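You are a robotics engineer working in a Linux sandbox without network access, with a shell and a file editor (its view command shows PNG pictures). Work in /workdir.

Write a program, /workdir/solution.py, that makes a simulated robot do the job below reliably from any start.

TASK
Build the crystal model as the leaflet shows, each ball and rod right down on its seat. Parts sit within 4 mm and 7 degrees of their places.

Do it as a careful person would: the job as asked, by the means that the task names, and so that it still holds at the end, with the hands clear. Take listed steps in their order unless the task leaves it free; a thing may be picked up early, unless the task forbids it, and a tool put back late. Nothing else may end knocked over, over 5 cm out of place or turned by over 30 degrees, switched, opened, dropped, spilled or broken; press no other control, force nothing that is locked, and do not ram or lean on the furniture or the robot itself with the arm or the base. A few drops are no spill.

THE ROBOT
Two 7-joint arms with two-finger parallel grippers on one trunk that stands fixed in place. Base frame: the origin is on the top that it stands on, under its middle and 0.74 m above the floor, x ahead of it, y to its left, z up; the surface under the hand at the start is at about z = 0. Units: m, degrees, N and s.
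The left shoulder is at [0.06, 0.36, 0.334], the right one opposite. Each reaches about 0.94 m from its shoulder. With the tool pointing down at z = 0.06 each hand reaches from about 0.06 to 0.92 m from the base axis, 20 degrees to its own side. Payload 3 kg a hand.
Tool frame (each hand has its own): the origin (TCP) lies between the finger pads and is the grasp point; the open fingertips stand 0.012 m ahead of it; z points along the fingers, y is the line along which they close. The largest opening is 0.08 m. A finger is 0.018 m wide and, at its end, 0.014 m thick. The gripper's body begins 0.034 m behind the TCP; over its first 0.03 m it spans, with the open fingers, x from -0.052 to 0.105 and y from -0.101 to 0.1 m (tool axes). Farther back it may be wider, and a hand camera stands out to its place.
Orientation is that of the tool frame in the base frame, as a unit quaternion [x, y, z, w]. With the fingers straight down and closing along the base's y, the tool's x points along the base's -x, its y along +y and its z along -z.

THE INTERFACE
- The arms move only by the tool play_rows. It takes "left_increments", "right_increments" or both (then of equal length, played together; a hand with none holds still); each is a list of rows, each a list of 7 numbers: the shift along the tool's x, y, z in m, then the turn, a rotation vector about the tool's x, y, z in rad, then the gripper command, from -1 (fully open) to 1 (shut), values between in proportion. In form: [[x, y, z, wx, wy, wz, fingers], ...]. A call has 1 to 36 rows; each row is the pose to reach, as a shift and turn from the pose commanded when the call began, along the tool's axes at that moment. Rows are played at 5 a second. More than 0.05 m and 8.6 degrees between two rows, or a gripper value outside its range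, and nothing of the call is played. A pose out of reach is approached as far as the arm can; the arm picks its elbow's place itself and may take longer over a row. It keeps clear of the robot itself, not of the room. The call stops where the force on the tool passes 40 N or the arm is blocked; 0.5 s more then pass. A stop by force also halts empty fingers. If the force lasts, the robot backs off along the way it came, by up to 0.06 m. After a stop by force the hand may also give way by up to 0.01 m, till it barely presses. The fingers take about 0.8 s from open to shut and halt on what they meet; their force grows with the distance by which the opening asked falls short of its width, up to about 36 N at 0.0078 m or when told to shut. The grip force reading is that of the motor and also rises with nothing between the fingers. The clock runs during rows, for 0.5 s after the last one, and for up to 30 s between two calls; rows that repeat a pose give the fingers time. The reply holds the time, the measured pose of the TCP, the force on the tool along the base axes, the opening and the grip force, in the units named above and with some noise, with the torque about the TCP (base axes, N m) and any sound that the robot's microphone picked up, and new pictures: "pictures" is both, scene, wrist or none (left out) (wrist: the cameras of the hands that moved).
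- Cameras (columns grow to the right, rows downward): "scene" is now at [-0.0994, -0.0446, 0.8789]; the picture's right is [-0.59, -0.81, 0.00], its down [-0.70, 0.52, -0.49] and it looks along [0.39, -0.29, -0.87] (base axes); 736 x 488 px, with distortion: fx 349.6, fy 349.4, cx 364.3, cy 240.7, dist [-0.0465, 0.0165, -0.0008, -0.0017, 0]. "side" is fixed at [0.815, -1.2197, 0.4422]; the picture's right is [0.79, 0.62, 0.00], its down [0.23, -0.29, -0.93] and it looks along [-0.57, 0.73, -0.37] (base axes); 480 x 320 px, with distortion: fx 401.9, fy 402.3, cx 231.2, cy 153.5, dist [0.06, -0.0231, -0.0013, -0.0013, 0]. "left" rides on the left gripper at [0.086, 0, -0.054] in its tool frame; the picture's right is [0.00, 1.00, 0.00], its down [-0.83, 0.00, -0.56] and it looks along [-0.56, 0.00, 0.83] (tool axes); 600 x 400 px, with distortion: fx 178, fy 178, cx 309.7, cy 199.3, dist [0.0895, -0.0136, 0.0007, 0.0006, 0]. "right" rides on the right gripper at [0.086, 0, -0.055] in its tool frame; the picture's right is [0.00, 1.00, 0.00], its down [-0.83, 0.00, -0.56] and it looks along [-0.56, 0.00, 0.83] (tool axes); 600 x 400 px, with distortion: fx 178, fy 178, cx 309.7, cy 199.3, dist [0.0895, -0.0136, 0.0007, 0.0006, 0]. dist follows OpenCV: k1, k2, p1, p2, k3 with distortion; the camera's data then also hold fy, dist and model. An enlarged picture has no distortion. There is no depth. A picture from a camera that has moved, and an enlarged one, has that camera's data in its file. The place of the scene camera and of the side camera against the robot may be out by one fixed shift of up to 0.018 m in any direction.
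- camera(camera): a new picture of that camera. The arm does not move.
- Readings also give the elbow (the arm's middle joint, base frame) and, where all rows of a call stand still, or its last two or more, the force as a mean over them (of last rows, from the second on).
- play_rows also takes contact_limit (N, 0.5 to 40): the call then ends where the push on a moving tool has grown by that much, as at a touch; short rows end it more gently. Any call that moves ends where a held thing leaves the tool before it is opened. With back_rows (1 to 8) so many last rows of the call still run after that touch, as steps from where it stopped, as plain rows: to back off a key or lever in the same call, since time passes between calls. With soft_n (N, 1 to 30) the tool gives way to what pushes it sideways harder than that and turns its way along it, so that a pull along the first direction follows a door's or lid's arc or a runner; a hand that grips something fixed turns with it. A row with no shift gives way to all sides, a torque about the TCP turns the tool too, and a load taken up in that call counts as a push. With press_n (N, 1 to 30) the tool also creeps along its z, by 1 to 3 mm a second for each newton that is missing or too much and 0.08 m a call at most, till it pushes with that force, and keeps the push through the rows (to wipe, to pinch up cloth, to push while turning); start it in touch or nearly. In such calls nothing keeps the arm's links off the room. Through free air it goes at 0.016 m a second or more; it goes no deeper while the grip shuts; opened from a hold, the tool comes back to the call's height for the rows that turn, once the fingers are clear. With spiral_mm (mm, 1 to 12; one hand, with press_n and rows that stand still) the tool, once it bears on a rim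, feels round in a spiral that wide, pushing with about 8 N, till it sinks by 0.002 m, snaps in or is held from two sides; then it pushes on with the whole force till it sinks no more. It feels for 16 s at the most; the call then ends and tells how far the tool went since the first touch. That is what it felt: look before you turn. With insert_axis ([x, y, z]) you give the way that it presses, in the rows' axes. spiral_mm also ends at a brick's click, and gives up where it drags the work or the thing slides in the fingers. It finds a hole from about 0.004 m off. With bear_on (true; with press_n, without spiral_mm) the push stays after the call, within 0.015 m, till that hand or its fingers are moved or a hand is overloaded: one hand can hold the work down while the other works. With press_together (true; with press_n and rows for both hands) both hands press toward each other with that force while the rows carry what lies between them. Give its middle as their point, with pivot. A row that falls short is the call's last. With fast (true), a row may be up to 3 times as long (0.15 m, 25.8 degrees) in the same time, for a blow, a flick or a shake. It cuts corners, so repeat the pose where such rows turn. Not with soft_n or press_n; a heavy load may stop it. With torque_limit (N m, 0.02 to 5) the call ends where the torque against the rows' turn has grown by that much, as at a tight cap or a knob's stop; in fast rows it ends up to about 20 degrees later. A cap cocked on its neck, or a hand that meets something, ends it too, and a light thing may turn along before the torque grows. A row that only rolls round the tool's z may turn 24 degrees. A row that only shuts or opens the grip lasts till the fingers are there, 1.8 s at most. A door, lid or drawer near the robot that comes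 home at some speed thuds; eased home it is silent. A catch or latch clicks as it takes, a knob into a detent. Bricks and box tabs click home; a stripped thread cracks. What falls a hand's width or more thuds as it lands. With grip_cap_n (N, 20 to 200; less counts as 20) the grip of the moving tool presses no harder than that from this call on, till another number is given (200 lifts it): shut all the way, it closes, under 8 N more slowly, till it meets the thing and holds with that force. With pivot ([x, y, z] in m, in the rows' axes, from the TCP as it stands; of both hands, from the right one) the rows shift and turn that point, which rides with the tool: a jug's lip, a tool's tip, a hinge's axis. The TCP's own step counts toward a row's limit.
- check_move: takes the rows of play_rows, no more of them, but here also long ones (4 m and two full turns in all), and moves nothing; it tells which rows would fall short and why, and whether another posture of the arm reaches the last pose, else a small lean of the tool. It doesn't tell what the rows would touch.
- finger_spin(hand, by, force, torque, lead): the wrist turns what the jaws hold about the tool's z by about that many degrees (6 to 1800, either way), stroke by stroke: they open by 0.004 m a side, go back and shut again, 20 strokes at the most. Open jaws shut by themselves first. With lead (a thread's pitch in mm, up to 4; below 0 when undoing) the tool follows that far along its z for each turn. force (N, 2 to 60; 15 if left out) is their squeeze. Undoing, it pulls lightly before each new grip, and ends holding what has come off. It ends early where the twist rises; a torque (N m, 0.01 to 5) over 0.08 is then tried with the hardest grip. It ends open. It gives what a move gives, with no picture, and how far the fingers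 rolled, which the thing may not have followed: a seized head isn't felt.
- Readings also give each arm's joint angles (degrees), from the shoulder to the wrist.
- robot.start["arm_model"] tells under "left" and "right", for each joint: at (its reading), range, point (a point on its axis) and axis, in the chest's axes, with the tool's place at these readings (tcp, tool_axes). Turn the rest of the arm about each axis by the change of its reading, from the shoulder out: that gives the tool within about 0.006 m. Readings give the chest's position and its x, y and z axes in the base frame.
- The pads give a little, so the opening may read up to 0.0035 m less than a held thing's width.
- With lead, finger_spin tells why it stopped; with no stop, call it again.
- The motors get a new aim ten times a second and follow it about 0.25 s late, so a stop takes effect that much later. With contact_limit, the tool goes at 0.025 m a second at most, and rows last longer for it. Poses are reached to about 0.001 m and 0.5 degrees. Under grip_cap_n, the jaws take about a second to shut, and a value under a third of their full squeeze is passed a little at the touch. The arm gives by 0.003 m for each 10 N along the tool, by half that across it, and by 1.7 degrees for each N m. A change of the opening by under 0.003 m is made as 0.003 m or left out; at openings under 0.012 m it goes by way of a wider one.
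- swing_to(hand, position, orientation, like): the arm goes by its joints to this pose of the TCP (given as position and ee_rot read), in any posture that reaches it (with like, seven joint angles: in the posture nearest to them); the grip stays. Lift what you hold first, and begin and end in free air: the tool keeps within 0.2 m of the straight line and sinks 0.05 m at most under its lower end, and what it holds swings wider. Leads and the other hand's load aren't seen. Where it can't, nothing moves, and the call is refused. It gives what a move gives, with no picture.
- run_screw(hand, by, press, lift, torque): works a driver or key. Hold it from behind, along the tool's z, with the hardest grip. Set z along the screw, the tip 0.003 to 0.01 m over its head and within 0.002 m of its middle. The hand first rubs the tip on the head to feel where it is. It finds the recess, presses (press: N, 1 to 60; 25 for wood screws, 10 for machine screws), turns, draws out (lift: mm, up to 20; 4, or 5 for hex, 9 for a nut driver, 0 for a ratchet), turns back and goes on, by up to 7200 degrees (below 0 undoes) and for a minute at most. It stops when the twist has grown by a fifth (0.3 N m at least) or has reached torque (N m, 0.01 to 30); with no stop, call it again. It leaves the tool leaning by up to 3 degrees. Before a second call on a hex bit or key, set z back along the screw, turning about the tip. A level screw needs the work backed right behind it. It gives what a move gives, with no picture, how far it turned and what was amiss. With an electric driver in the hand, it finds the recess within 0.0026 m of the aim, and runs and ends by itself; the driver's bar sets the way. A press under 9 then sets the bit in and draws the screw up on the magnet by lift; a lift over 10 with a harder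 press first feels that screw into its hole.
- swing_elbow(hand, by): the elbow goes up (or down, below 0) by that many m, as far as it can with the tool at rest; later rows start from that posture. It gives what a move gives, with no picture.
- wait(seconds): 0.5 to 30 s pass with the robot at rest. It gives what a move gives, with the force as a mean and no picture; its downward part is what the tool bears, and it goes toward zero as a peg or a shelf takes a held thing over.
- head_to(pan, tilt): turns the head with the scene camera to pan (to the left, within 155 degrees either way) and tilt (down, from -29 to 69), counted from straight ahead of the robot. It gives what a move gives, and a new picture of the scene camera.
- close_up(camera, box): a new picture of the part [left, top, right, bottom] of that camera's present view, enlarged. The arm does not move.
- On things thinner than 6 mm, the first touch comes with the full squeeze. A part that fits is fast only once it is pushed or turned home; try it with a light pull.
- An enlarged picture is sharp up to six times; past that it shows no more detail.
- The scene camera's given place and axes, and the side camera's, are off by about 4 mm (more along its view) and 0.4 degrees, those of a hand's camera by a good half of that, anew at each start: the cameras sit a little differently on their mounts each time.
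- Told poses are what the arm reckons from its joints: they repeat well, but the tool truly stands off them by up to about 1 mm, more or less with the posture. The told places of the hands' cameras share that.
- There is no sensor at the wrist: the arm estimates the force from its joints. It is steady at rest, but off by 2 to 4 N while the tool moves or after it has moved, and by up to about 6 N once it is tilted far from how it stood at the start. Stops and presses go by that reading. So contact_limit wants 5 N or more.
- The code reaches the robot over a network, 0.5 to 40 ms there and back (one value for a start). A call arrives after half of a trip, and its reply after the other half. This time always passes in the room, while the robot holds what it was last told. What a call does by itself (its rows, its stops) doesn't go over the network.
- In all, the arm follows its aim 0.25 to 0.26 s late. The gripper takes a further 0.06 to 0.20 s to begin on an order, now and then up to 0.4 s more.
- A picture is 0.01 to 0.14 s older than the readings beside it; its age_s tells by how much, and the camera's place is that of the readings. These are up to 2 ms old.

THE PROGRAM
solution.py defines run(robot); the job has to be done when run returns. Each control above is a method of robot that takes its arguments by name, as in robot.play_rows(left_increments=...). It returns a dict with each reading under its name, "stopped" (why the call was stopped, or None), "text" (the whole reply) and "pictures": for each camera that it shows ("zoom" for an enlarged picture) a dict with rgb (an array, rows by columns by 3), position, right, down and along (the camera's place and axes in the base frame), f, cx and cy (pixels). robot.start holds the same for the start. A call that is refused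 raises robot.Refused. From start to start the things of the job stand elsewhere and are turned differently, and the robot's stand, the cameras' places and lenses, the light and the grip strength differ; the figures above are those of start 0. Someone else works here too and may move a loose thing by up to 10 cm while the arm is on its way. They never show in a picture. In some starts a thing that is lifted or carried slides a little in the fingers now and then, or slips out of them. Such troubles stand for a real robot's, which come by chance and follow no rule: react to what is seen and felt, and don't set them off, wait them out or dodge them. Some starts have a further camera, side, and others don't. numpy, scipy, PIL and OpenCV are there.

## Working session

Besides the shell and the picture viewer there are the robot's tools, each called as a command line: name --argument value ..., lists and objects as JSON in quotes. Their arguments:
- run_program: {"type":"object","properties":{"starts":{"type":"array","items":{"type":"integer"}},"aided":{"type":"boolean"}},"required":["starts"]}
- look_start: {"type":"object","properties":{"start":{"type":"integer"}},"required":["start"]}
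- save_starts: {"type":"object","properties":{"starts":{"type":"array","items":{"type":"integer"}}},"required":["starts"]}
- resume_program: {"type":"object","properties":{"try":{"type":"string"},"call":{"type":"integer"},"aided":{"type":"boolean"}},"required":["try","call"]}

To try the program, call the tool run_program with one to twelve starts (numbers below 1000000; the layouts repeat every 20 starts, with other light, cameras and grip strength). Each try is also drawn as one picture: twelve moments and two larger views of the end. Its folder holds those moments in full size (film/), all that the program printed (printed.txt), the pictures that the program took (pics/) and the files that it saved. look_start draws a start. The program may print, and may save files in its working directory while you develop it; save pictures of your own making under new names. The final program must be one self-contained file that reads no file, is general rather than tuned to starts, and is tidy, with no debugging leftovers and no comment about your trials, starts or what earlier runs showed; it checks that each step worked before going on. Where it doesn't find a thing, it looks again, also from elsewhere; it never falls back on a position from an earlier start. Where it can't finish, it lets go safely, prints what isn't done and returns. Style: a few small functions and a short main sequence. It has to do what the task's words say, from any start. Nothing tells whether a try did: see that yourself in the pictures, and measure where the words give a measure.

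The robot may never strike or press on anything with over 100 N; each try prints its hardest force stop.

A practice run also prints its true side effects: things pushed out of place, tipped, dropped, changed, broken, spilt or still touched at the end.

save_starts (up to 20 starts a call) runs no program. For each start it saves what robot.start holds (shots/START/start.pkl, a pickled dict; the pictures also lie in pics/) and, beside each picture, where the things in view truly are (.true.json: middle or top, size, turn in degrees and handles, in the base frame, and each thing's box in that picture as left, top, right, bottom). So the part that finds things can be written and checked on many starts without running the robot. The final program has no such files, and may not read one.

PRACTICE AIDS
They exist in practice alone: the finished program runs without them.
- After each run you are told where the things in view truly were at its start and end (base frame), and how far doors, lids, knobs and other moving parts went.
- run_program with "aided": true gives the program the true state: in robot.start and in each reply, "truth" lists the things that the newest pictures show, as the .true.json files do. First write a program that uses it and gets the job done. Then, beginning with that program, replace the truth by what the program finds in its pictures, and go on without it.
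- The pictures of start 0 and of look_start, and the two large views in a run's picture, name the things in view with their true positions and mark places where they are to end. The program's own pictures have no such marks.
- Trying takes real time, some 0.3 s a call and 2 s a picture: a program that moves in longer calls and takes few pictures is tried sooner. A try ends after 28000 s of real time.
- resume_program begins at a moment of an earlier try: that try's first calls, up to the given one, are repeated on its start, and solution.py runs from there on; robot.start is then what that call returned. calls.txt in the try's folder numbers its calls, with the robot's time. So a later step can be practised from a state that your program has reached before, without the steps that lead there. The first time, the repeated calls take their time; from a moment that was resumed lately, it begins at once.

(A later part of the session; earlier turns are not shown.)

```bash
cd /workdir; python3 dev/sum.py 020 25 33 37 | cut -c1-250 | head -120
```

```text
020_start25 elb -0.08  |S gr gr 
   [  85  125.5] TROUBLE in carry : the red ball cannot be brought to a seat as it is held
   |S 
   [ 108  144.5] TROUBLE in carry : the red ball cannot be brought to a seat as it is held
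   |S |S 
   [ 164  225.1] TROUBLE in carry : the red ball cannot be brought to a seat as it is held
   |S re gr gr ce st st st st co 
   [ 462  577.4] TROUBLE in carry : the corner rod slipped out of the fingers
   #113 S {'corner rod': 1} built 11 []
   #114 S {'corner rod': 1} built 11 []
   #115 S {'corner rod': 1} built 11 []
   [ 535  660.9] #116 SHAFTS cpu 88.3 ['0.66 (279.7 -729.3 16.9) tilt 90 head -178 ', '0.64 (204.2 150.0 49.9) tilt 42 head -54 ', '0.43 (287.1 -707.5 35.5) tilt 91 head 2 ', '0.42 (203.6 75.8 82.7) tilt 5 head 51 ']
   [ 541  703.4] #117 SHAFTS cpu 1.1 ['0.50 (283.4 -712.5 46.1) tilt 90 head 1 ', '0.43 (244.9 -747.8 84.5) tilt 29 head -31 ', '0.18 (255.2 -798.5 78.9) tilt 26 head 134 ']
   [ 549  716.4] TROUBLE in take : the corner rod is not where it was
   #120 S {'corner rod': 1} built 11 []
   #121 S {'corner rod': 1} built 11 []
   #122 S {'corner rod': 1} built 11 []
   [ 622  806.8] #123 SHAFTS cpu 119.3 ['0.46 (224.2 120.3 74.2) tilt 12 head 2 ', '0.44 (380.1 -633.3 7.3) tilt 91 head -178 ', '0.43 (337.9 -106.3 17.8) tilt 89 head 180 ', '0.42 (282.9 -838.7 41.1) tilt 89 head -179 ']
   [ 625  845.8] TROUBLE in survey : a move was stopped: stopped in row 4 (left hand): the force on the tool passed its limit at 58 N (the readings are from after the stop) (hand on the other arm); the commanded pose is now the measured one
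   #124 S {'corner rod': 1} built 11 []
   #125 S {'corner rod': 1} built 11 []
   #126 S {'corner rod': 1} built 11 []
   [ 696  924.6] #127 SHAFTS cpu 82.0 ['0.66 (279.8 -729.3 16.8) tilt 90 head -178 ', '0.44 (239.5 123.2 140.0) tilt 12 head -0 ', '0.34 (170.2 46.3 111.2) tilt 49 head -50 ', '0.28 (219.0 -414.9 85.4) tilt 18 head -63 ']
   [ 702  967.0] #128 SHAFTS cpu 1.4 ['0.53 (301.2 -721.8 74.5) tilt 89 head 1 ', '0.50 (320.6 -791.0 103.6) tilt 27 head 142 ', '0.41 (285.9 -713.2 48.4) tilt 84 head -177 ', '0.40 (251.2 -752.8 98.1) tilt 31 head -31 ']
   co 
   [ 747 1031.9] TROUBLE in take : the corner rod is not where it was
   #141 S {'corner rod': 1} built 12 []
   #142 S {'corner rod': 1} built 12 []
   #143 S {'corner rod': 1} built 12 []
   [ 819 1115.6] #144 SHAFTS cpu 85.4 ['0.65 (279.7 -729.3 17.0) tilt 90 head -178 ', '0.57 (185.5 175.8 15.1) tilt 58 head -62 ', '0.55 (184.0 171.0 -3.2) tilt 69 head -71 ', '0.46 (201.1 85.7 65.3) tilt 4 head 36 ']
   [ 825 1158.1] #145 SHAFTS cpu 1.2 ['0.52 (325.9 -796.7 85.4) tilt 25 head 137 ', '0.50 (253.5 -751.1 103.4) tilt 29 head -27 ', '0.45 (292.9 -713.8 48.9) tilt 80 head -176 ']
   [ 835 1175.7] TROUBLE in take : the fingers missed the corner rod
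   #148 S {'corner rod': 1} built 12 []
   #149 S {'corner rod': 1} built 12 []
   #150 S {'corner rod': 1} built 12 []
   [ 908 1266.8] #151 SHAFTS cpu 105.5 ['0.55 (282.8 -729.6 16.4) tilt 91 head 2 ', '0.42 (289.8 -838.5 38.6) tilt 91 head -178 ', '0.42 (189.6 156.4 -19.7) tilt 11 head 58 ', '0.41 (278.9 -833.0 12.6) tilt 87 head 3 ']
   [ 914 1309.3] #152 SHAFTS cpu 1.2 ['0.49 (290.4 -713.3 46.7) tilt 84 head -178 ', '0.48 (160.6 -747.9 137.7) tilt 42 head -75 ', '0.43 (252.1 -753.1 98.1) tilt 31 head -31 ']
   [ 920 1319.7] #153 SHAFTS cpu 1.8 ['0.66 (300.1 -735.3 50.8) tilt 90 head -179 ', '0.55 (279.0 -841.0 52.8) tilt 90 head -179 ', '0.40 (207.4 -808.5 98.5) tilt 71 head 84 ', '0.34 (243.1 -761.2 82.0) tilt 42 head -54 ']
   co(2.7) 
   [ 953 1352.0] TROUBLE in take : the corner rod is not where it was
   #166 S {'corner rod': 1} built 13 []
   #167 S {'corner rod': 1} built 13 []
   #168 S {'corner rod': 1} built 13 []
   [1028 1447.0] #169 SHAFTS cpu 87.9 ['0.46 (277.2 -838.6 41.0) tilt 86 head 1 ', '0.42 (293.9 -833.3 11.4) tilt 89 head -179 ', '0.41 (284.1 -710.4 34.2) tilt 82 head 3 ', '0.33 (255.3 -854.3 99.1) tilt 49 head -20 ']
   [1034 1490.2] #170 SHAFTS cpu 2.1 ['0.61 (299.1 -737.1 54.2) tilt 88 head -0 ', '0.54 (263.6 -841.4 54.0) tilt 88 head 0 ', '0.43 (200.1 -803.9 91.8) tilt 66 head -68 ', '0.39 (251.4 -771.5 102.8) tilt 46 head -62 ']
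   [1040 1500.8] #171 SHAFTS cpu 1.9 ['0.61 (282.9 -735.7 48.6) tilt 90 head 2 ', '0.55 (267.1 -842.4 55.9) tilt 92 head 2 ', '0.41 (360.8 -786.3 79.5) tilt 53 head -82 ', '0.40 (251.2 -760.3 91.0) tilt 43 head -54 ']
   [1051 1524.1] #172 SHAFTS cpu 2.5 ['0.58 (266.6 -593.1 16.0) tilt 90 head -180 ', '0.48 (283.6 -711.3 45.4) tilt 89 head 1 ', '0.46 (158.1 -738.1 123.1) tilt 49 head -77 ', '0.37 (247.1 -747.7 92.8) tilt 29 head -27 ']
   [1057 1535.9] #173 SHAFTS cpu 1.4 ['0.55 (310.3 -844.0 70.4) tilt 87 head 0 ', '0.55 (209.5 -773.3 41.3) tilt 89 head -89 ', '0.51 (279.9 -739.5 63.0) tilt 80 head -1 ', '0.33 (166.0 -873.7 136.8) tilt 15 head 13 ']
   [1057 1535.9] TROUBLE in take : no corner rod was found that can be brought to its seat
   #174 S {'corner rod': 1} built 13 []
   #175 S {'corner rod': 1} built 13 []
   #176 S {'corner rod': 1} built 13 []
   [1132 1631.3] #177 SHAFTS cpu 100.7 ['0.67 (279.7 -729.3 16.8) tilt 90 head 2 ', '0.47 (288.1 -705.8 33.5) tilt 91 head -178 ', '0.46 (193.3 157.7 5.1) tilt 11 head 56 ', '0.43 (200.5 78.8 -11.0) tilt 5 head 104 ']
   [1138 1673.3] #178 SHAFTS cpu 1.5 ['0.43 (283.4 -716.2 55.9) tilt 90 head -179 ', '0.42 (263.8 -760.3 122.1) tilt 31 head -32 ', '0.30 (242.1 -649.0 107.2) tilt 42 head -41 ']
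   [1147 1686.3] #179 SHAFTS cpu 2.6 ['0.57 (365.7 -594.3 19.0) tilt 87 head -2 ', '0.49 (282.8 -711.0 45.6) tilt 90 head -179 ', '0.48 (178.4 -816.8 55.1) tilt 73 head 83 ', '0.47 (282.0 -724.0 38.9) tilt 88 head 1 ']
   [1158 1708.9] TROUBLE in take : the corner rod is not where it was
   #182 S {'corner rod': 1} built 13 []
   #183 S {'corner rod': 1} built 13 []
   #184 S {'corner rod': 1} built 13 []
   [1231 1796.6] #185 SHAFTS cpu 86.2 ['0.66 (282.4 -729.6 17.0) tilt 90 head 2 ', '0.48 (200.3 64.0 18.3) tilt 38 head -74 ', '0.42 (285.8 -838.5 39.2) tilt 90 head -178 ', '0.40 (294.8 -705.6 35.3) tilt 89 head 2 ']
   [1237 1839.1] #186 SHAFTS cpu 1.4 ['0.41 (298.7 -712.5 43.7) tilt 86 head -178 ', '0.41 (251.7 -753.1 97.6) tilt 30 head -33 ', '0.28 (222.1 -636.2 83.5) tilt 44 head -39 ']
   [1245 1853.7] TROUBLE in take : the corner rod is not where it was
   #189 S {'corner rod': 1} built 13 []
   #190 S {'corner rod': 1} built 13 []
   #191 S {'corner rod': 1} built 13 []
   [1318 1942.8] #192 SHAFTS cpu 135.3 ['0.51 (274.0 -708.2 37.2) tilt 88 head 2 ', '0.48 (209.4 53.7 49.4) tilt 50 head -87 ', '0.42 (179.0 188.7 18.7) tilt 63 head -54 ', '0.41 (289.7 -839.3 37.1) tilt 86 head -178 ']
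   [1327 1988.5] #193 SHAFTS cpu 4.2 ['0.64 (414.6 -608.2 38.6) tilt 70 head -15 ', '0.48 (268.1 -711.6 46.7) tilt 88 head -178 ', '0.36 (171.4 -742.5 55.9) tilt 91 head 97 ', '0.24 (344.9 -716.6 14.4) tilt 90 head 1 ']
   [1335 2005.8] TROUBLE in take : the corner rod is not where it was
   #196 S {'corner rod': 1} built 13 []
   #197 S {'corner rod': 1} built 13 []
   #198 S {'corner rod': 1} built 13 []
   [1408 2094.6] #199 SHAFTS cpu 91.2 ['0.59 (282.6 -729.5 16.4) tilt 91 head 2 ', '0.46 (289.2 -706.8 33.2) tilt 90 head 3 ', '0.45 (282.0 -835.3 28.2) tilt 90 head 1 ', '0.40 (289.6 -838.6 36.9) tilt 93 head -179 ']
   [1414 2137.1] #200 SHAFTS cpu 1.2 ['0.50 (282.3 -712.8 46.5) tilt 88 head 1 ', '0.41 (265.4 -761.3 126.2) tilt 30 head -34 ']
   [1423 2150.1] #201 SHAFTS cpu 2.3 ['0.46 (299.8 -710.7 45.2) tilt 90 head -179 ', '0.39 (174.6 -679.3 68.2) tilt 80 head -78 ', '0.33 (245.6 -618.5 61.4) tilt 44 head -35 ']
   [1429 2161.4] #202 SHAFTS cpu 1.9 ['0.68 (283.4 -735.6 50.5) tilt 88 head 1 ', '0.56 (275.2 -840.8 53.3) tilt 86 head 0 ', '0.44 (264.5 -770.3 125.9) tilt 38 head -49 ', '0.39 (205.4 -809.3 95.9) tilt 67 head 81 ']
   [1433 2167.4] TROUBLE in take : the corner rod is not where it was
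   #205 S {'corner rod': 1} built 13 []
   #206 S {'corner rod': 1} built 13 []
   #207 S {'corner rod': 1} built 13 []
   [1508 2263.9] #208 SHAFTS cpu 101.9 ['0.65 (279.7 -729.3 16.6) tilt 90 head -178 ', '0.52 (208.7 136.2 19.9) tilt 36 head -49 ', '0.45 (292.5 -838.8 40.4) tilt 89 head -177 ', '0.44 (288.6 -708.5 37.6) tilt 88 head 2 ']
   [1514 2306.1] #209 SHAFTS cpu 2.0 ['0.49 (165.3 -657.2 55.8) tilt 83 head 92 ', '0.43 (283.3 -716.3 56.5) tilt 90 head -179 ', '0.40 (250.0 -745.3 96.3) tilt 34 head -39 ']
   [1522 2327.1] TROUBLE in take : the corner rod is not where it was
   #212 S {'corner rod': 1} built 13 []
   #213 S {'corner rod': 1} built 13 []
   #214 S {'corner rod': 1} built 13 []
   [1595 2418.9] #215 SHAFTS cpu 111.5 ['0.59 (188.5 176.2 29.5) tilt 48 head -49 ', '0.48 (287.2 -708.0 37.6) tilt 88 head 2 ', '0.41 (129.8 105.3 26.1) tilt 56 head -40 ', '0.39 (203.3 68.5 17.3) tilt 14 head 104 ']
   [1602 2462.9] TROUBLE in take : the corner rod is not where it was
   #218 S {'corner rod': 1} built 13 []
   #219 S {'corner rod': 1} built 13 []
   #220 S {'corner rod': 1} built 13 []
   [1675 2555.0] #221 SHAFTS cpu 87.2 ['0.56 (282.6 -729.7 16.4) tilt 89 head -178 ', '0.44 (199.0 171.6 67.7) tilt 13 head 58 ', '0.40 (291.9 -706.4 32.7) tilt 90 head 1 ', '0.37 (275.1 -839.6 39.5) tilt 91 head -179 ']
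   [1681 2597.5] #222 SHAFTS cpu 1.3 ['0.43 (298.8 -716.0 56.3) tilt 91 head -179 ', '0.38 (247.5 -735.7 90.2) tilt 36 head -44 ']
   [1683 2606.0] TROUBLE in survey : a move was stopped: stopped in row 30 (left hand): the force on the tool passed its limit at 42 N (the readings are from after the stop) (hand on the other arm); the commanded pose is now the measured one
   #223 S {'corner rod': 1} built 13 []
   #224 S {'corner rod': 1} built 13 []
   #225 S {'corner rod': 1} built 13 []
   [1754 2688.3] #226 SHAFTS cpu 105.5 ['0.65 (279.7 -729.2 16.6) tilt 90 head 2 ', '0.49 (189.9 171.2 24.0) tilt 67 head -55 ', '0.43 (289.8 -838.3 38.9) tilt 91 head -178 ', '0.42 (301.9 -106.8 0.5) tilt 89 head 180 ']
   [1760 2730.8] #227 SHAFTS cpu 1.8 ['0.47 (283.4 -712.6 45.7) tilt 90 head -179 ', '0.44 (264.9 -722.3 72.9) tilt 85 head -0 ', '0.44 (250.6 -745.5 96.7) tilt 34 head -39 ']
   [1770 2749.8] TROUBLE in take : the fingers missed the corner rod
   #230 S {'corner rod': 1} built 13 []
   #231 S {'corner rod': 1} built 13 []
   #232 S {'corner rod': 1} built 13 []
   [1843 2842.7] #233 SHAFTS cpu 98.2 ['0.68 (279.7 -729.5 16.5) tilt 90 head -178 ', '0.47 (287.2 -707.9 37.1) tilt 88 head 2 ', '0.45 (210.0 160.9 78.4) tilt 14 head 8 ', '0.40 (281.3 -718.5 17.0) tilt 89 head 1 ']
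   [1849 2885.2] #234 SHAFTS cpu 1.6 ['0.54 (281.2 -728.9 16.2) tilt 90 head -178 ', '0.43 (244.4 -737.4 83.8) tilt 34 head -41 ', '0.41 (284.4 -713.6 49.4) tilt 85 head -177 ', '0.36 (163.8 -665.3 53.4) tilt 81 head 90 ']
   [1858 2898.6] #235 SHAFTS cpu 3.1 ['0.48 (297.6 -711.0 46.4) tilt 90 head 1 ', '0.43 (192.8 -757.7 87.8) tilt 73 head 84 ', '0.34 (234.7 -829.3 64.1) tilt 60 head -73 ', '0.28 (216.5 -566.2 93.0) tilt 8 head 50 true-est (19.5 5.2 14.0) tilt 0']
   [1861 2910.5] TROUBLE in survey : a move was stopped: stopped in row 2 (right hand): the force on the tool passed its limit at 50 N (the readings are from after the stop) (hand on the other arm); the commanded pose is now the measured one
   [1864 2913.3] END cpu 2058
020_start33 elb -0.08  |S gr 
   [  77  110.0] TROUBLE in put : a pose was out of reach
   |S gr gr re gr ce st st st st 
   [ 356  409.1] TROUBLE in carry : the corner rod slipped out of the fingers
   #101 S {'corner rod': 1} built 10 []
   #102 S {'corner rod': 1} built 10 []
   #103 S {'corner rod': 1} built 10 []
   [ 427  486.4] #104 SHAFTS cpu 98.1 ['0.78 (395.5 -240.7 31.1) tilt 91 head -45 ', '0.66 (239.9 -727.8 17.3) tilt 90 head -0 ', '0.50 (244.8 -704.3 35.9) tilt 91 head -1 ', '0.49 (189.5 149.8 5.0) tilt 88 head -79 ']
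   [ 436  531.9] #105 SHAFTS cpu 3.2 ['0.66 (398.4 -404.1 20.3) tilt 87 head -12 ', '0.49 (422.3 -401.2 32.2) tilt 79 head 158 ', '0.38 (413.4 -253.3 32.0) tilt 93 head 136 ', '0.25 (449.2 -183.9 65.4) tilt 88 head 92 ']
   co co co 
   [ 531  633.7] TROUBLE in take : no corner rod was found that can be brought to its seat
   #136 S {'corner rod': 1} built 13 []
   #137 S {'corner rod': 1} built 13 []
```

```bash
cd /workdir; for s in 25 28 33 37 38; do echo == $s; grep -B7 "slipped" runs/020_start$s/log.txt | grep -v "^--" | grep -v "TROUBLE in" | cut -c1-215 | sed 's/err ([^)]*) //; s/tip ([^)]*) //' | head -14; done
```

```text
== 25
[ 456  566.2]   play 3  (265.5 -139.1 142.5) F [0.8, -0.7, -0.2] gap 0.0241 q [ 70 -16 -23 167 -22  40 -23] elb [ 0.09 -0.39  0.66]  
[ 457  568.1]   play 7 10 (265.4 -139.4 116.9) F [1.3, 0.8, -0.5] gap 0.0241 q [ 70 -10 -23 167 -23  33 -22] elb [ 0.1  -0.36  0.66]  
[ 458  569.3]   play 2  (265.4 -139.4 116.9) F [1.2, 0.8, -0.4] gap 0.01 q [ 70 -10 -23 167 -23  33 -22] elb [ 0.1  -0.36  0.66]  
[ 459  571.2]   play 7  (265.0 -139.4 167.5) F [0.3, 0.0, -0.8] gap 0.01 q [ 71 -22 -23 166 -23  46 -22] elb [ 0.08 -0.42  0.66]  
[ 459  571.2] TOOK corner rod cpu 0.6 posture [ 0.3  47.1   0.17 42.9  -0.01  0.21  0.  ] load (-8.4 0.0 40.6) tilt 12 roll -0
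[ 461  571.2] #112 spot_load corner rod share 0.92 d (0.0 -0.2 0.5) rot [ 0.2 -0.1 -0.1] tilt 0.1 
[ 462  577.4]   play 31  (460.2 -528.1 379.9) F [0.3, 0.3, 0.7] gap 0.0 q [ 36 -17 -51 120 -16  90  -8] elb [ 0.06 -0.44  0.65] stopped in row 28 (right hand): the held thing le
== 28
[ 219  260.3] PUT stemmed ball 7 cpu 0.7 posture [  0.26 -38.36   0.17   8.67   0.     0.2    0.  ]
[ 221  267.4]   play 25  (406.7 -369.1 167.9) F [0.3, 0.2, 1.2] gap 0.048 q [-11 -16  13 164  -4  34 -66] elb [ 0.05 -0.34  0.66]  
[ 223  267.4] #65 spot_part stemmed ball share 0.98 d (-0.1 0.8 -0.2) rot [-0.1 -0.1 -0. ] tilt 0.2 true-est (0.2 -0.4 -0.2) tilt 0
[ 224  268.7]   play 3  (405.5 -368.5 142.7) F [-0.4, -0.8, 1.1] gap 0.048 q [-12 -11  13 165  -6  28 -64] elb [ 0.08 -0.34  0.66]  
[ 225  270.7]   play 7 10 (406.0 -368.1 117.6) F [-1.1, -1.8, 0.2] gap 0.048 q [-14  -6  14 165 -11  23 -60] elb [ 0.11 -0.35  0.66]  
[ 226  272.5]   play 2  (406.0 -368.1 117.6) F [-1.1, -1.8, 0.3] gap 0.034 q [-14  -6  14 165 -11  23 -60] elb [ 0.11 -0.35  0.66]  
[ 227  273.8]   play 6  (406.0 -367.7 159.6) F [-1.8, 0.2, -1.4] gap 0.0 q [-11 -15  12 164  -5  32 -65] elb [ 0.06 -0.34  0.66] stopped in row 5 (right hand): the held thing le
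[ 407  461.9]   swing_to 0  (459.5 -530.0 380.6)  F [-3.0, -0.6, 1.5] gap 0.024 q [ 22 -14 -39 120 -13  89 -12] elb [ 0.07 -0.41  0.66]  
[ 409  465.9]   play 17  (285.2 -310.2 177.6) F [-1.8, 0.9, 1.0] gap 0.024 q [ 33 -34 -21 172 -18  59  -1] elb [-0.02 -0.44  0.64]  
[ 411  465.9] #120 spot_part corner rod share 0.93 d (-0.1 0.5 0.1) rot [-0.1 -0.   0.2] tilt 0.1 true-est (-0.3 0.3 -0.1) tilt 0
[ 412  467.2]   play 3  (286.6 -310.0 141.6) F [-1.6, -0.3, 1.6] gap 0.024 q [ 34 -26 -24 173 -20  50  -1] elb [ 0.02 -0.43  0.65]  
[ 413  468.9]   play 6 10 (286.3 -309.5 117.2) F [-1.1, 0.4, 2.0] gap 0.024 q [ 42 -20 -34 174 -24  44   2] elb [ 0.06 -0.42  0.65]  
[ 414  470.2]   play 2  (286.2 -309.5 117.2) F [-0.3, 0.7, 2.2] gap 0.01 q [ 42 -20 -33 174 -24  44   3] elb [ 0.06 -0.42  0.65]  
[ 415  472.2]   play 7  (285.4 -309.7 167.1) F [-2.8, -0.1, 0.2] gap 0.0 q [ 40 -33 -29 172 -24  58   3] elb [-0.   -0.46  0.64] stopped in row 7 (right hand): the held thin
== 33
[ 350  402.6]   play 3  (278.2 -143.0 142.6) F [0.2, -0.9, 2.1] gap 0.024 q [-16 -26  70 160  24  50 -40] elb [-0.03 -0.25  0.63]  
[ 351  404.3]   play 6 10 (278.2 -143.2 117.6) F [-0.2, -0.3, 2.8] gap 0.024 q [-23 -21  78 161  21  44 -37] elb [ 0.   -0.25  0.64]  
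[ 352  405.4]   play 2  (278.1 -143.2 117.6) F [0.2, -0.3, 2.6] gap 0.0099 q [-23 -21  78 161  21  43 -38] elb [ 0.   -0.25  0.64]  
[ 353  407.1]   play 6  (277.9 -143.6 167.4) F [1.3, 0.3, 0.4] gap 0.0099 q [-10 -30  64 160  24  55 -42] elb [-0.05 -0.26  0.63]  
[ 353  407.1] TOOK corner rod cpu 0.6 posture [ 0.31 44.8   0.17 25.67  0.    0.31 -0.  ] load (-12.1 0.0 39.8) tilt 18 roll 0
[ 355  407.1] #100 spot_load corner rod share 0.99 d (-0.1 0.3 -0.0) rot [ 0.1 -0.  -0.1] tilt 0.1 
[ 356  409.1]   play 32  (371.1 -214.9 229.7) F [0.0, 0.7, 0.4] gap 0.0 q [-28 -30  56 151  18  65 -39] elb [-0.01 -0.25  0.63] stopped in row 7 (right hand): the he
== 37
[ 345  392.2]   play 3  (257.6 -193.5 141.5) F [0.0, -0.3, -0.1] gap 0.0235 q [ 61 -24 -24 173 -21  43  -3] elb [ 0.06 -0.43  0.65]  
[ 346  394.2]   play 7 10 (257.1 -193.0 116.2) F [0.2, 0.0, -0.3] gap 0.0235 q [ 62 -17 -25 173 -20  36  -3] elb [ 0.08 -0.39  0.66]  
[ 347  395.3]   play 2  (257.1 -193.1 116.2) F [0.4, -0.1, -0.3] gap 0.0099 q [ 62 -17 -25 173 -20  36  -3] elb [ 0.08 -0.39  0.66]  
[ 348  397.2]   play 7  (256.8 -193.4 165.7) F [0.0, 1.6, -1.0] gap 0.0099 q [ 62 -30 -24 172 -21  49  -2] elb [ 0.04 -0.46  0.65]  
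[ 348  397.2] TOOK corner rod cpu 0.6 posture [ 0.26 40.25  0.17 19.48 -0.    0.21 -0.  ] load (-8.2 0.0 41.0) tilt 12 roll -0
[ 350  397.2] #106 spot_load corner rod share 0.98 d (0.2 0.9 -0.4) rot [ 0.5  0.2 -0. ] tilt 0.5 
[ 351  399.7]   play 32  (358.0 -254.1 236.2) F [-0.4, 0.2, 0.0] gap 0.0 q [ 51 -29 -29 157 -19  64  -4] elb [ 0.03 -0.46  0.65] stopped in row 9 (right hand): the 
== 38
[ 101  138.0] PUT red ball 3 cpu 0.4 posture [  0.38 -27.9    0.1   98.02  -0.    -0.06   0.  ]
[ 103  144.4]   play 19  (428.9 -703.8 82.3) F [-0.4, -0.3, -0.2] gap 0.0485 q [-11  24 -29 132  15  33 -42] elb [ 0.24 -0.44  0.6 ]  
[ 104  144.4] #27 spot_part green ball share 0.99 d (0.7 0.4 0.3) rot [ 0.  -0.1  0. ] tilt 0.1 true-est (-0.9 -0.5 0.3) tilt 0
[ 105  145.6]   play 3  (429.1 -703.5 57.8) F [0.2, 0.7, -0.2] gap 0.0485 q [-13  27 -27 131  18  31 -44] elb [ 0.26 -0.44  0.58]  
[ 106  147.5]   play 7 10 (430.5 -704.0 33.0) F [1.5, 0.5, -0.5] gap 0.0485 q [-16  31 -24 130  21  28 -46] elb [ 0.27 -0.45  0.57]  
[ 107  149.1]   play 2  (430.6 -704.0 33.0) F [1.5, 0.4, -0.5] gap 0.0358 q [-16  31 -24 130  21  28 -46] elb [ 0.27 -0.45  0.57]  
[ 108  150.4]   play 6  (430.0 -704.0 78.5) F [0.3, -0.8, -1.9] gap 0.012 q [-13  24 -28 132  16  33 -43] elb [ 0.24 -0.44  0.59] stopped in row 5 (right hand): the held thin
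```

```bash
cd /workdir; python3 dev/sum.py 020 33 | cut -c1-230 | sed -n 10,60p | grep -v " S {'corner rod': 1}"; python3 dev/sum.py 020 37 | cut -c1-200 | grep -v " S {'corner rod': 1}" | head -34
```

```text
   co co co 
   [ 531  633.7] TROUBLE in take : no corner rod was found that can be brought to its seat
   [ 602  710.9] #139 SHAFTS cpu 103.6 ['0.82 (395.5 -240.5 31.9) tilt 90 head -45 ', '0.55 (242.1 -727.5 16.8) tilt 91 head 180 ', '0.54 (186.4 158.2 1.7) tilt 71 head -71 ', '0.45 (101.3 -1183.9 25.4) tilt 37 head 39 ']
   [ 611  756.3] #140 SHAFTS cpu 2.4 ['0.47 (431.7 -350.8 103.0) tilt 60 head 143 ', '0.35 (294.8 -378.4 20.7) tilt 86 head 164 ', '0.27 (435.8 -278.5 30.0) tilt 91 head 134 ', '0.21 (446.0 -180.2 57.7) tilt 85 head -85 ']
   [ 620  774.1] #141 SHAFTS cpu 2.7 ['0.52 (353.6 -606.5 15.8) tilt 90 head 166 ', '0.42 (243.4 -710.7 45.7) tilt 86 head -3 ', '0.41 (126.9 -740.6 52.7) tilt 84 head -86 ', '0.36 (213.6 -752.2 105.6) tilt 30 head -36 ']
   [ 630  798.3] TROUBLE in take : the corner rod is not where it was
   [ 701  882.6] #147 SHAFTS cpu 87.7 ['0.66 (396.8 -237.5 32.8) tilt 89 head 134 ', '0.58 (240.9 -727.7 17.2) tilt 90 head -0 ', '0.45 (250.5 -837.2 41.4) tilt 89 head 179 ', '0.45 (253.5 -715.3 13.8) tilt 90 head -2 ']
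   [ 710  928.0] #148 SHAFTS cpu 2.7 ['0.60 (399.8 -239.8 32.8) tilt 89 head 136 ', '0.50 (407.0 -397.8 31.2) tilt 81 head 159 ', '0.23 (451.9 -303.3 36.4) tilt 85 head -47 ', '0.21 (450.2 -181.2 68.6) tilt 84 head -85 ']
   [ 719  946.0] #149 SHAFTS cpu 3.2 ['0.64 (111.0 -746.2 102.0) tilt 63 head -87 ', '0.48 (123.0 -727.7 47.0) tilt 89 head 90 ', '0.38 (252.5 -835.4 41.7) tilt 92 head -180 ', '0.35 (211.1 -750.5 100.3) tilt 30 head -36 ']
   [ 725  958.1] #150 SHAFTS cpu 1.8 ['0.61 (242.9 -734.6 52.8) tilt 90 head -2 ', '0.45 (222.1 -840.7 62.3) tilt 85 head -1 ', '0.43 (324.2 -802.8 110.6) tilt 44 head -81 ', '0.35 (209.0 -762.5 96.2) tilt 45 head -61 ']
   [ 734  972.0] #151 SHAFTS cpu 2.9 ['0.43 (191.9 -833.8 40.2) tilt 87 head 179 ', '0.37 (287.2 -758.1 85.2) tilt 28 head -128 ', '0.37 (128.6 -688.6 54.6) tilt 79 head 82 ', '0.23 (186.9 -800.7 54.4) tilt 72 head -82 ']
   [ 734  972.0] TROUBLE in take : no corner rod was found that can be brought to its seat
   [ 807 1065.0] #155 SHAFTS cpu 97.5 ['0.73 (395.5 -240.5 30.5) tilt 91 head -45 ', '0.60 (242.1 -727.6 16.7) tilt 91 head 180 ', '0.53 (188.3 153.3 4.7) tilt 89 head -80 ', '0.50 (256.1 -705.0 35.3) tilt 91 head -1 ']
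   [ 816 1109.2] #156 SHAFTS cpu 3.2 ['0.48 (397.8 -238.0 31.8) tilt 90 head 134 ', '0.21 (453.3 -193.7 74.4) tilt 87 head -86 ', '0.19 (248.6 -143.5 45.6) tilt 54 head 80 ']
   [ 825 1126.0] #157 SHAFTS cpu 3.0 ['0.58 (116.2 -738.6 124.2) tilt 48 head -82 ', '0.47 (243.4 -710.8 45.6) tilt 86 head -3 ', '0.42 (194.9 -832.2 44.7) tilt 92 head 178 ', '0.33 (220.0 -749.0 117.6) tilt 36 head -48 ']
   [ 837 1155.0] TROUBLE in take : the corner rod is not where it was
   [ 908 1235.3] #163 SHAFTS cpu 109.8 ['0.86 (395.5 -240.5 31.7) tilt 90 head -45 ', '0.62 (239.7 -727.6 17.1) tilt 90 head 180 ', '0.47 (189.2 152.3 5.4) tilt 84 head -77 ', '0.45 (249.1 -837.4 41.4) tilt 90 head 178 ']
   [ 917 1280.7] #164 SHAFTS cpu 3.2 ['0.52 (414.6 -398.8 32.4) tilt 81 head 160 ', '0.50 (434.7 -219.9 23.9) tilt 88 head 92 ', '0.44 (409.9 -250.4 31.8) tilt 90 head 136 ', '0.36 (290.4 -377.9 19.2) tilt 88 head 164 ']
   [ 926 1299.2] #165 SHAFTS cpu 2.7 ['0.40 (199.3 -821.2 44.8) tilt 66 head -178 ', '0.39 (241.5 -717.5 18.0) tilt 88 head -2 ', '0.37 (241.6 -725.0 51.9) tilt 90 head 179 ', '0.33 (210.4 -737.6 97.6) tilt 37 head -48 ']
   [ 937 1323.3] TROUBLE in take : the corner rod is not where it was
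   [1008 1403.7] #171 SHAFTS cpu 104.5 ['0.87 (395.4 -240.6 32.0) tilt 90 head -45 ', '0.48 (343.6 -107.6 14.6) tilt 86 head -178 ', '0.45 (240.0 -711.6 28.5) tilt 92 head -2 ', '0.42 (239.2 -706.3 38.2) tilt 91 head 180 ']
   [1017 1449.1] #172 SHAFTS cpu 3.7 ['0.46 (396.4 -246.6 31.3) tilt 92 head 136 ', '0.43 (436.5 -197.5 31.8) tilt 93 head 94 ', '0.42 (455.0 -366.7 88.7) tilt 54 head 136 ', '0.38 (410.6 -250.8 32.2) tilt 90 head 136 ']
   [1024 1463.1] #173 SHAFTS cpu 2.4 ['0.73 (395.5 -236.2 31.6) tilt 93 head 137 ', '0.46 (433.5 -180.4 25.6) tilt 88 head -87 ', '0.31 (361.6 -106.3 25.7) tilt 75 head -175 ', '0.29 (368.5 -87.3 79.8) tilt 69 head 175 ']
   co fr gr gr re gr gr |S 
   [1232 1685.5] END cpu 890
020_start37 elb -0.08  |S gr gr re gr gr ce ?#55 st st st st co 
   [ 351  399.7] TROUBLE in carry : the corner rod slipped out of the fingers
   [ 424  482.9] #110 SHAFTS cpu 106.5 ['0.80 (348.4 -311.9 29.2) tilt 89 head -71 ', '0.50 (378.6 -404.2 18.2) tilt 90 head -12 ', '0.45 (274.2 -838.2 41.9) tilt 89 head -0 ', '0.41 (278.8 -707.4 39.
   [ 433  527.5] #111 SHAFTS cpu 3.1 ['0.50 (352.5 -313.1 31.6) tilt 86 head 108 ', '0.46 (390.3 -404.0 20.4) tilt 91 head 169 ', '0.38 (374.3 -358.0 127.2) tilt 16 head 91 ', '0.38 (327.2 -359.2 79.0
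   [ 442  542.8] #112 SHAFTS cpu 4.1 ['0.93 (348.5 -311.8 30.4) tilt 90 head 109 ', '0.64 (411.5 -247.3 26.3) tilt 85 head 86 ', '0.55 (304.0 -350.6 23.2) tilt 86 head 179 ', '0.40 (376.3 -401.4 23.2)
   ?#115 ?#118 
   [ 464  573.3] TROUBLE in put : the corner rod has swung in the fingers
   [ 532  653.7] #123 SHAFTS cpu 83.0 ['0.81 (348.5 -312.1 30.5) tilt 90 head -71 ', '0.61 (273.4 -728.5 16.0) tilt 91 head -179 ', '0.45 (274.2 -707.6 41.9) tilt 88 head 179 ', '0.44 (189.8 156.4 3.1
   [ 541  700.7] #124 SHAFTS cpu 2.5 ['0.55 (352.8 -313.7 33.6) tilt 92 head -72 ', '0.40 (328.3 -359.4 80.5) tilt 74 head -5 ', '0.27 (259.2 -368.5 24.5) tilt 20 head -81 ']
   [ 547  717.5] #125 SHAFTS cpu 1.0 ['0.51 (309.9 -789.1 108.4) tilt 26 head 139 ', '0.50 (292.6 -723.4 78.0) tilt 87 head -179 ']
   [ 556  730.1] #126 SHAFTS cpu 3.2 ['0.52 (293.6 -598.6 21.1) tilt 84 head -15 ', '0.51 (167.4 -717.2 44.9) tilt 85 head 93 ', '0.45 (278.8 -712.1 49.9) tilt 80 head -178 ', '0.39 (311.9 -639.6 85.0
   ?#128 ?#149 
   [ 629  789.6] (inf,inf,inf,inf,inf) TROUBLE in put : the corner rod did not go onto its seat
   [ 703  893.5] #165 SHAFTS cpu 100.4 ['0.79 (348.4 -311.9 30.7) tilt 90 head -71 ', '0.70 (270.5 -728.8 16.6) tilt 90 head -179 ', '0.44 (273.2 -838.7 41.1) tilt 90 head -179 ', '0.40 (276.2 -831.0 
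   [ 712  937.9] #166 SHAFTS cpu 3.9 ['0.57 (351.8 -311.0 33.1) tilt 88 head -70 ', '0.44 (409.7 -263.6 27.0) tilt 93 head -93 ', '0.42 (327.2 -359.8 81.2) tilt 76 head -4 ', '0.31 (418.9 -250.1 52.5)
   ?#169 ?#174 
   [ 786  999.4] (inf,inf,inf,inf,inf) TROUBLE in put : the corner rod did not go onto its seat
   [ 856 1081.3] #205 SHAFTS cpu 101.2 ['0.83 (348.6 -312.1 30.4) tilt 90 head -71 ', '0.65 (270.7 -728.7 16.7) tilt 90 head -179 ', '0.44 (270.5 -712.7 28.8) tilt 90 head -0 ', '0.44 (272.1 -838.9 37
   [ 865 1128.2] #206 SHAFTS cpu 2.5 ['0.55 (351.8 -310.7 33.2) tilt 88 head -70 ', '0.45 (410.5 -249.5 27.8) tilt 87 head 87 ', '0.42 (333.1 -360.0 81.2) tilt 75 head -5 ', '0.40 (424.5 -412.6 17.4) 
   #207 S {'corner rod': 2} built 11 []
   #208 S {'green ball': -1, 'corner rod': 2} built 11 ['green ball (274.9 -418.9 29.4) tilt 82 head -66 true-est (-1.9 2.9 11.6) tilt 0']
   #209 S {'corner rod': 2} built 11 []
   [ 946 1239.7] #210 SHAFTS cpu 89.5 ['0.82 (348.4 -312.1 30.4) tilt 90 head -71 ', '0.48 (271.7 -828.3 16.7) tilt 91 head 180 ', '0.47 (276.5 -594.6 21.3) tilt 91 head 167 true-est (-5.5 -15.4 -13.3
   [ 955 1284.1] #211 SHAFTS cpu 2.9 ['0.57 (351.6 -310.5 32.8) tilt 88 head -70 ', '0.27 (364.8 -397.7 100.5) tilt 53 head 168 ', '0.26 (399.8 -374.5 95.7) tilt 73 head 161 ', '0.26 (258.0 -373.4 23.
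   [ 961 1297.5] #212 SHAFTS cpu 1.2 ['0.51 (272.1 -719.9 89.0) tilt 17 head -115 ', '0.47 (293.7 -837.3 66.0) tilt 71 head 1 ', '0.36 (232.8 -751.0 81.3) tilt 45 head -60 ']
   [ 970 1311.6] #213 SHAFTS cpu 3.3 ['0.54 (259.3 -702.7 41.2) tilt 88 head 1 ', '0.50 (284.3 -603.1 43.5) tilt 69 head -20 ', '0.50 (263.6 -606.9 2.6) tilt 89 head -27 true-est (7.4 -3.1 5.4) tilt 9
   [ 986 1337.3] TROUBLE in take : the corner rod is not where it was
   #216 S {'corner rod': 2} built 11 []
   #217 S {'corner rod': 2} built 11 []
   #218 S {'corner rod': 2} built 11 []
   [1059 1427.1] #219 SHAFTS cpu 108.1 ['0.81 (348.4 -312.0 30.5) tilt 90 head -71 ', '0.59 (223.0 107.2 69.9) tilt 34 head -45 ', '0.51 (271.8 -828.2 16.9) tilt 89 head 0 ', '0.43 (250.6 -600.8 4.5) 
   [1068 1471.9] #220 SHAFTS cpu 2.9 ['0.51 (350.9 -308.5 33.2) tilt 89 head 108 ', '0.48 (346.8 -395.0 20.4) tilt 87 head 167 ', '0.39 (326.5 -359.4 79.5) tilt 75 head -4 ', '0.24 (314.1 -349.5 32.1)
   [1080 1498.3] #221 SHAFTS cpu 1.5 ['0.60 (273.1 -836.8 48.4) tilt 88 head -0 ', '0.42 (233.6 -744.4 86.2) tilt 39 head -45 ', '0.39 (258.5 -793.9 132.1) tilt 39 head -54 ']
   [1089 1512.4] #222 SHAFTS cpu 1.9 ['0.63 (265.4 -607.2 2.9) tilt 89 head -27 true-est (5.6 -2.8 5.1) tilt 93', '0.51 (268.8 -702.0 43.4) tilt 88 head 180 ', '0.41 (290.9 -605.8 45.2) tilt 64 head -
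```

View /workdir/runs/020_start37/film.png

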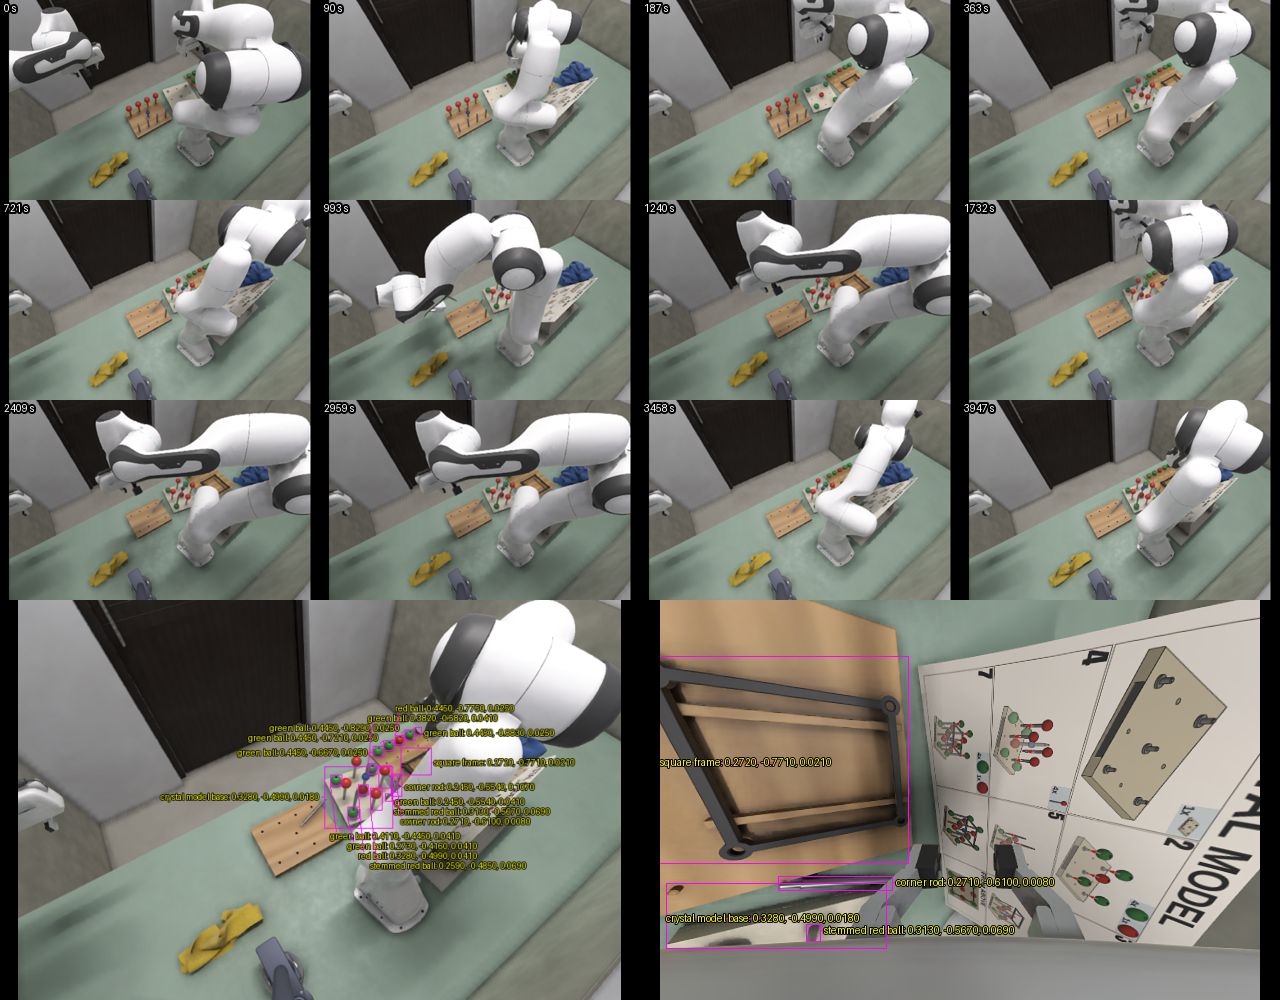

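```bash
cd /workdir; sed -n '/#112 SHAFTS/,/#123 SHAFTS/p' runs/020_start37/log.txt | cut -c1-200 | sed 's/err ([^)]*) //; s/tip ([^)]*) //' | head -22;  sed -n '/#126 SHAFTS/,+22p' runs/020_start37/log.txt | cut -c1-170 | sed 's/err ([^)]*) //; s/tip ([^)]*) //'; python3 dev/ov.py 020_start37 4 450 113 114 116 119 129
```

```text
[ 442  542.8] #112 SHAFTS cpu 4.1 ['0.93 (348.5 -311.8 30.4) tilt 90 head 109 ', '0.64 (411.5 -247.3 26.3) tilt 85 head 86 ', '0.55 (304.0 -350.6 23.2) tilt 86 head 179 ', '0.40 (376.3 -401.4 23.2) ti
[ 443  552.3]   play 19  (459.7 -529.9 380.0) F [0.6, -1.0, -0.3] gap 0.024 q [-49 -12  27 121  -2  87 -23] elb [ 0.09 -0.34  0.66]  
[ 444  555.0]   swing_to 0  (460.1 -530.2 380.0)  F [0.5, -0.8, 0.9] gap 0.024 q [ 23 -14 -40 120 -13  89 -12] elb [ 0.07 -0.41  0.66]  
[ 446  559.4]   play 19  (256.8 -254.0 177.3) F [-0.4, 2.1, 1.4] gap 0.024 q [ 45 -30 -13 170 -14  63  -6] elb [ 0.01 -0.43  0.65]  
[ 448  559.4] #113 spot_part corner rod share 0.93 d (-0.3 0.8 0.1) rot [-0.  -0.   0.2] tilt 0.0 true-est (0.0 -2.0 0.0) tilt 0
[ 449  560.6]   play 3  (255.5 -252.6 141.6) F [0.3, 0.4, 1.5] gap 0.024 q [ 45 -22 -14 172 -15  54  -6] elb [ 0.04 -0.4   0.66]  
[ 450  562.4]   play 6 10 (255.5 -252.7 116.2) F [0.4, 0.3, 0.5] gap 0.024 q [ 45 -16 -14 172 -15  48  -6] elb [ 0.07 -0.38  0.66]  
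[ 451  563.5]   play 2  (255.5 -252.7 116.2) F [0.4, 0.2, 0.6] gap 0.0097 q [ 45 -16 -14 172 -15  48  -6] elb [ 0.07 -0.38  0.66]  
[ 452  565.4]   play 7  (255.2 -252.8 166.3) F [0.4, -0.2, 0.3] gap 0.0057 q [ 46 -28 -14 171 -15  60  -6] elb [ 0.02 -0.43  0.65]  
[ 452  565.4] TOOK corner rod cpu 1.1 posture [ 0.22 28.77  0.17 21.68  0.    0.42  0.  ] load (-15.6 0.0 38.2) tilt 24 roll -0
[ 454  565.4] #114 spot_load corner rod share 0.47 d (1.4 0.5 1.4) rot [0.7 4.6 0.2] tilt 4.8 
[ 455  565.4] #115 SEARCH corner rod
[ 457  565.4] #116 spot_load corner rod share 0.57 d (1.1 -0.7 1.0) rot [-0.3  2.3 -0.1] tilt 19.6 
[ 459  573.3]   play 30  (243.0 -555.1 229.3) F [0.5, -0.4, 0.3] gap 0.0057 q [ 12 -19 -50 148 -21  90  -3] elb [ 0.02 -0.43  0.65]  
[ 461  573.3] #117 spot_load corner rod share 0.49 d (0.7 0.4 0.8) rot [-0.1  2.1 -0.1] tilt 2.1 
[ 462  573.3] #118 SEARCH corner rod
[ 464  573.3] #119 spot_load corner rod share 0.71 d (-0.1 0.4 0.0) rot [ 0.2 -0.2  0.4] tilt 9.0 
[ 464  573.3] TROUBLE in put : the corner rod has swung in the fingers
[ 466  576.4]   play 6  (242.4 -554.9 289.6) F [0.2, -0.6, -0.4] gap 0.0057 q [ 11 -27 -46 144 -21 101  -1] elb [-0.02 -0.44  0.64]  
[ 468  583.2]   play 31  (359.3 -151.1 385.0) F [0.8, 0.4, -0.4] gap 0.0057 q [ 39 -27  -7 136   5  83  32] elb [ 0.01 -0.41  0.65]  
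[ 472  586.4]   play 13  (417.4 -355.4 367.3) F [-0.3, 0.9, 0.7] gap 0.0057 q [ 28 -22 -25 131  -6  92   8] elb [ 0.04 -0.41  0.65]  
[ 476  589.6]   play 13  (358.2 -561.3 384.3) F [0.1, -0.1, 0.3] gap 0.0057 q [ 15 -35 -37 135 -24  90 -11] elb [-0.05 -0.44  0.63]  
[ 556  730.1] #126 SHAFTS cpu 3.2 ['0.52 (293.6 -598.6 21.1) tilt 84 head -15 ', '0.51 (167.4 -717.2 44.9) tilt 85 head 93 ', '0.45 (278.8 -712.1 49.9) tilt 80 head -178 
[ 557  730.1]   check right hand would fall short: row 30, 31, 32, 33 (row 30: the arm would meet the other arm; short by 0.031 m and 0.0 degrees; no clear posture reache
[ 558  736.2]   play 10  (459.5 -529.2 380.2) F [0.2, -0.6, -0.4] gap 0.0057 q [-34 -11  13 121  -5  87 -21] elb [ 0.09 -0.36  0.66]
[ 559  738.1]   swing_to 0  (460.2 -529.4 379.9)  F [-0.4, 1.3, 0.4] gap 0.0057 q [-78 -18  53 121   5  87 -30] elb [ 0.11 -0.3   0.65]  
[ 561  738.1] #127 spot_load corner rod share 0.60 d (0.8 -0.1 1.0) rot [0.1 0.7 0. ] tilt 33.2 
[ 562  738.1] #128 SEARCH corner rod
[ 564  738.1] #129 spot_load corner rod share 0.93 d (-0.1 0.6 -0.2) rot [-0.2  0.  -0.4] tilt 35.7 
[ 566  743.7]   play 18  (249.6 -555.0 283.9) F [-0.2, -1.4, 2.6] gap 0.0057 q [-87 -15  51 140  -8 101 -22] elb [ 0.12 -0.33  0.6
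[ 568  743.7] #130 spot_load corner rod share 0.93 d (0.4 -0.1 0.3) rot [ 0.3 -0.2  0.4] tilt 0.4 
[ 570  743.7] #131 spot_seat base share 0.60 d (-0.1 0.3 -0.5) rot [0.  0.  0.2] tilt 0.0 true-est (-0.1 -1.2 1.1) tilt 0
[ 570  743.7] #132 spot_seat* base share 0.59 d (-0.6 0.6 0.0) rot [0. 0. 0.] tilt 0.0 true-est (0.5 -1.8 1.1) tilt 0
[ 571  746.0]   play 7 14 (249.8 -554.9 254.2) F [-0.3, -0.3, 0.5] gap 0.0057 q [-87 -10  51 142  -9  97 -18] elb [ 0.12 -0.35  0.
[ 573  746.0] #133 spot_load corner rod share 0.91 d (0.0 0.1 -0.1) rot [-0.1  0.  -0.1] tilt 0.1 
[ 575  746.0] #134 spot_seat base share 0.67 d (0.8 0.3 -0.2) rot [ 0.   0.  -0.1] tilt 0.0 true-est (-0.2 -2.1 1.3) tilt 0
[ 575  746.0] #135 spot_seat* base share 0.48 d (-0.5 0.1 0.0) rot [0. 0. 0.] tilt 0.0 true-est (0.3 -2.1 1.3) tilt 0
[ 576  747.7]   play 4 14 (251.0 -554.5 245.8) F [1.1, -0.2, 1.5] gap 0.0057 q [-88  -9  52 142  -9  96 -17] elb [ 0.13 -0.36  0.65]  
[ 577  750.6]   play 12 12 (250.1 -554.7 214.1) F [0.1, -0.9, 1.1] gap 0.0057 q [-88  -3  52 143 -12  92 -12] elb [ 0.13 -0.39  
[ 577  750.6]   short inf
[ 578  752.9]   play 9  (250.7 -554.5 267.3) F [0.2, -1.1, 0.4] gap 0.0057 q [-88 -12  52 141  -8  99 -20] elb [ 0.12 -0.34  0.65]  
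[ 580  752.9] #136 spot_load corner rod share 0.86 d (-0.0 0.0 -0.1) rot [0.1 0.3 0.1] tilt 0.4 
[ 582  752.9] #137 spot_seat base share 0.61 d (0.5 -0.4 -0.4) rot [ 0.  0. -0.] tilt 0.0 true-est (-0.2 -1.8 1.6) tilt 0
[ 582  752.9] #138 spot_seat* base share 0.32 d (-0.4 0.1 0.0) rot [0. 0. 0.] tilt 0.0 true-est (0.2 -1.9 1.6) tilt 0
[ 583  754.6]   play 4 14 (248.3 -555.0 253.6) F [-0.7, -1.3, 1.4] gap 0.0057 q [-88 -11  52 142  -8  97 -19] elb [ 0.12 -0.35  0.
```

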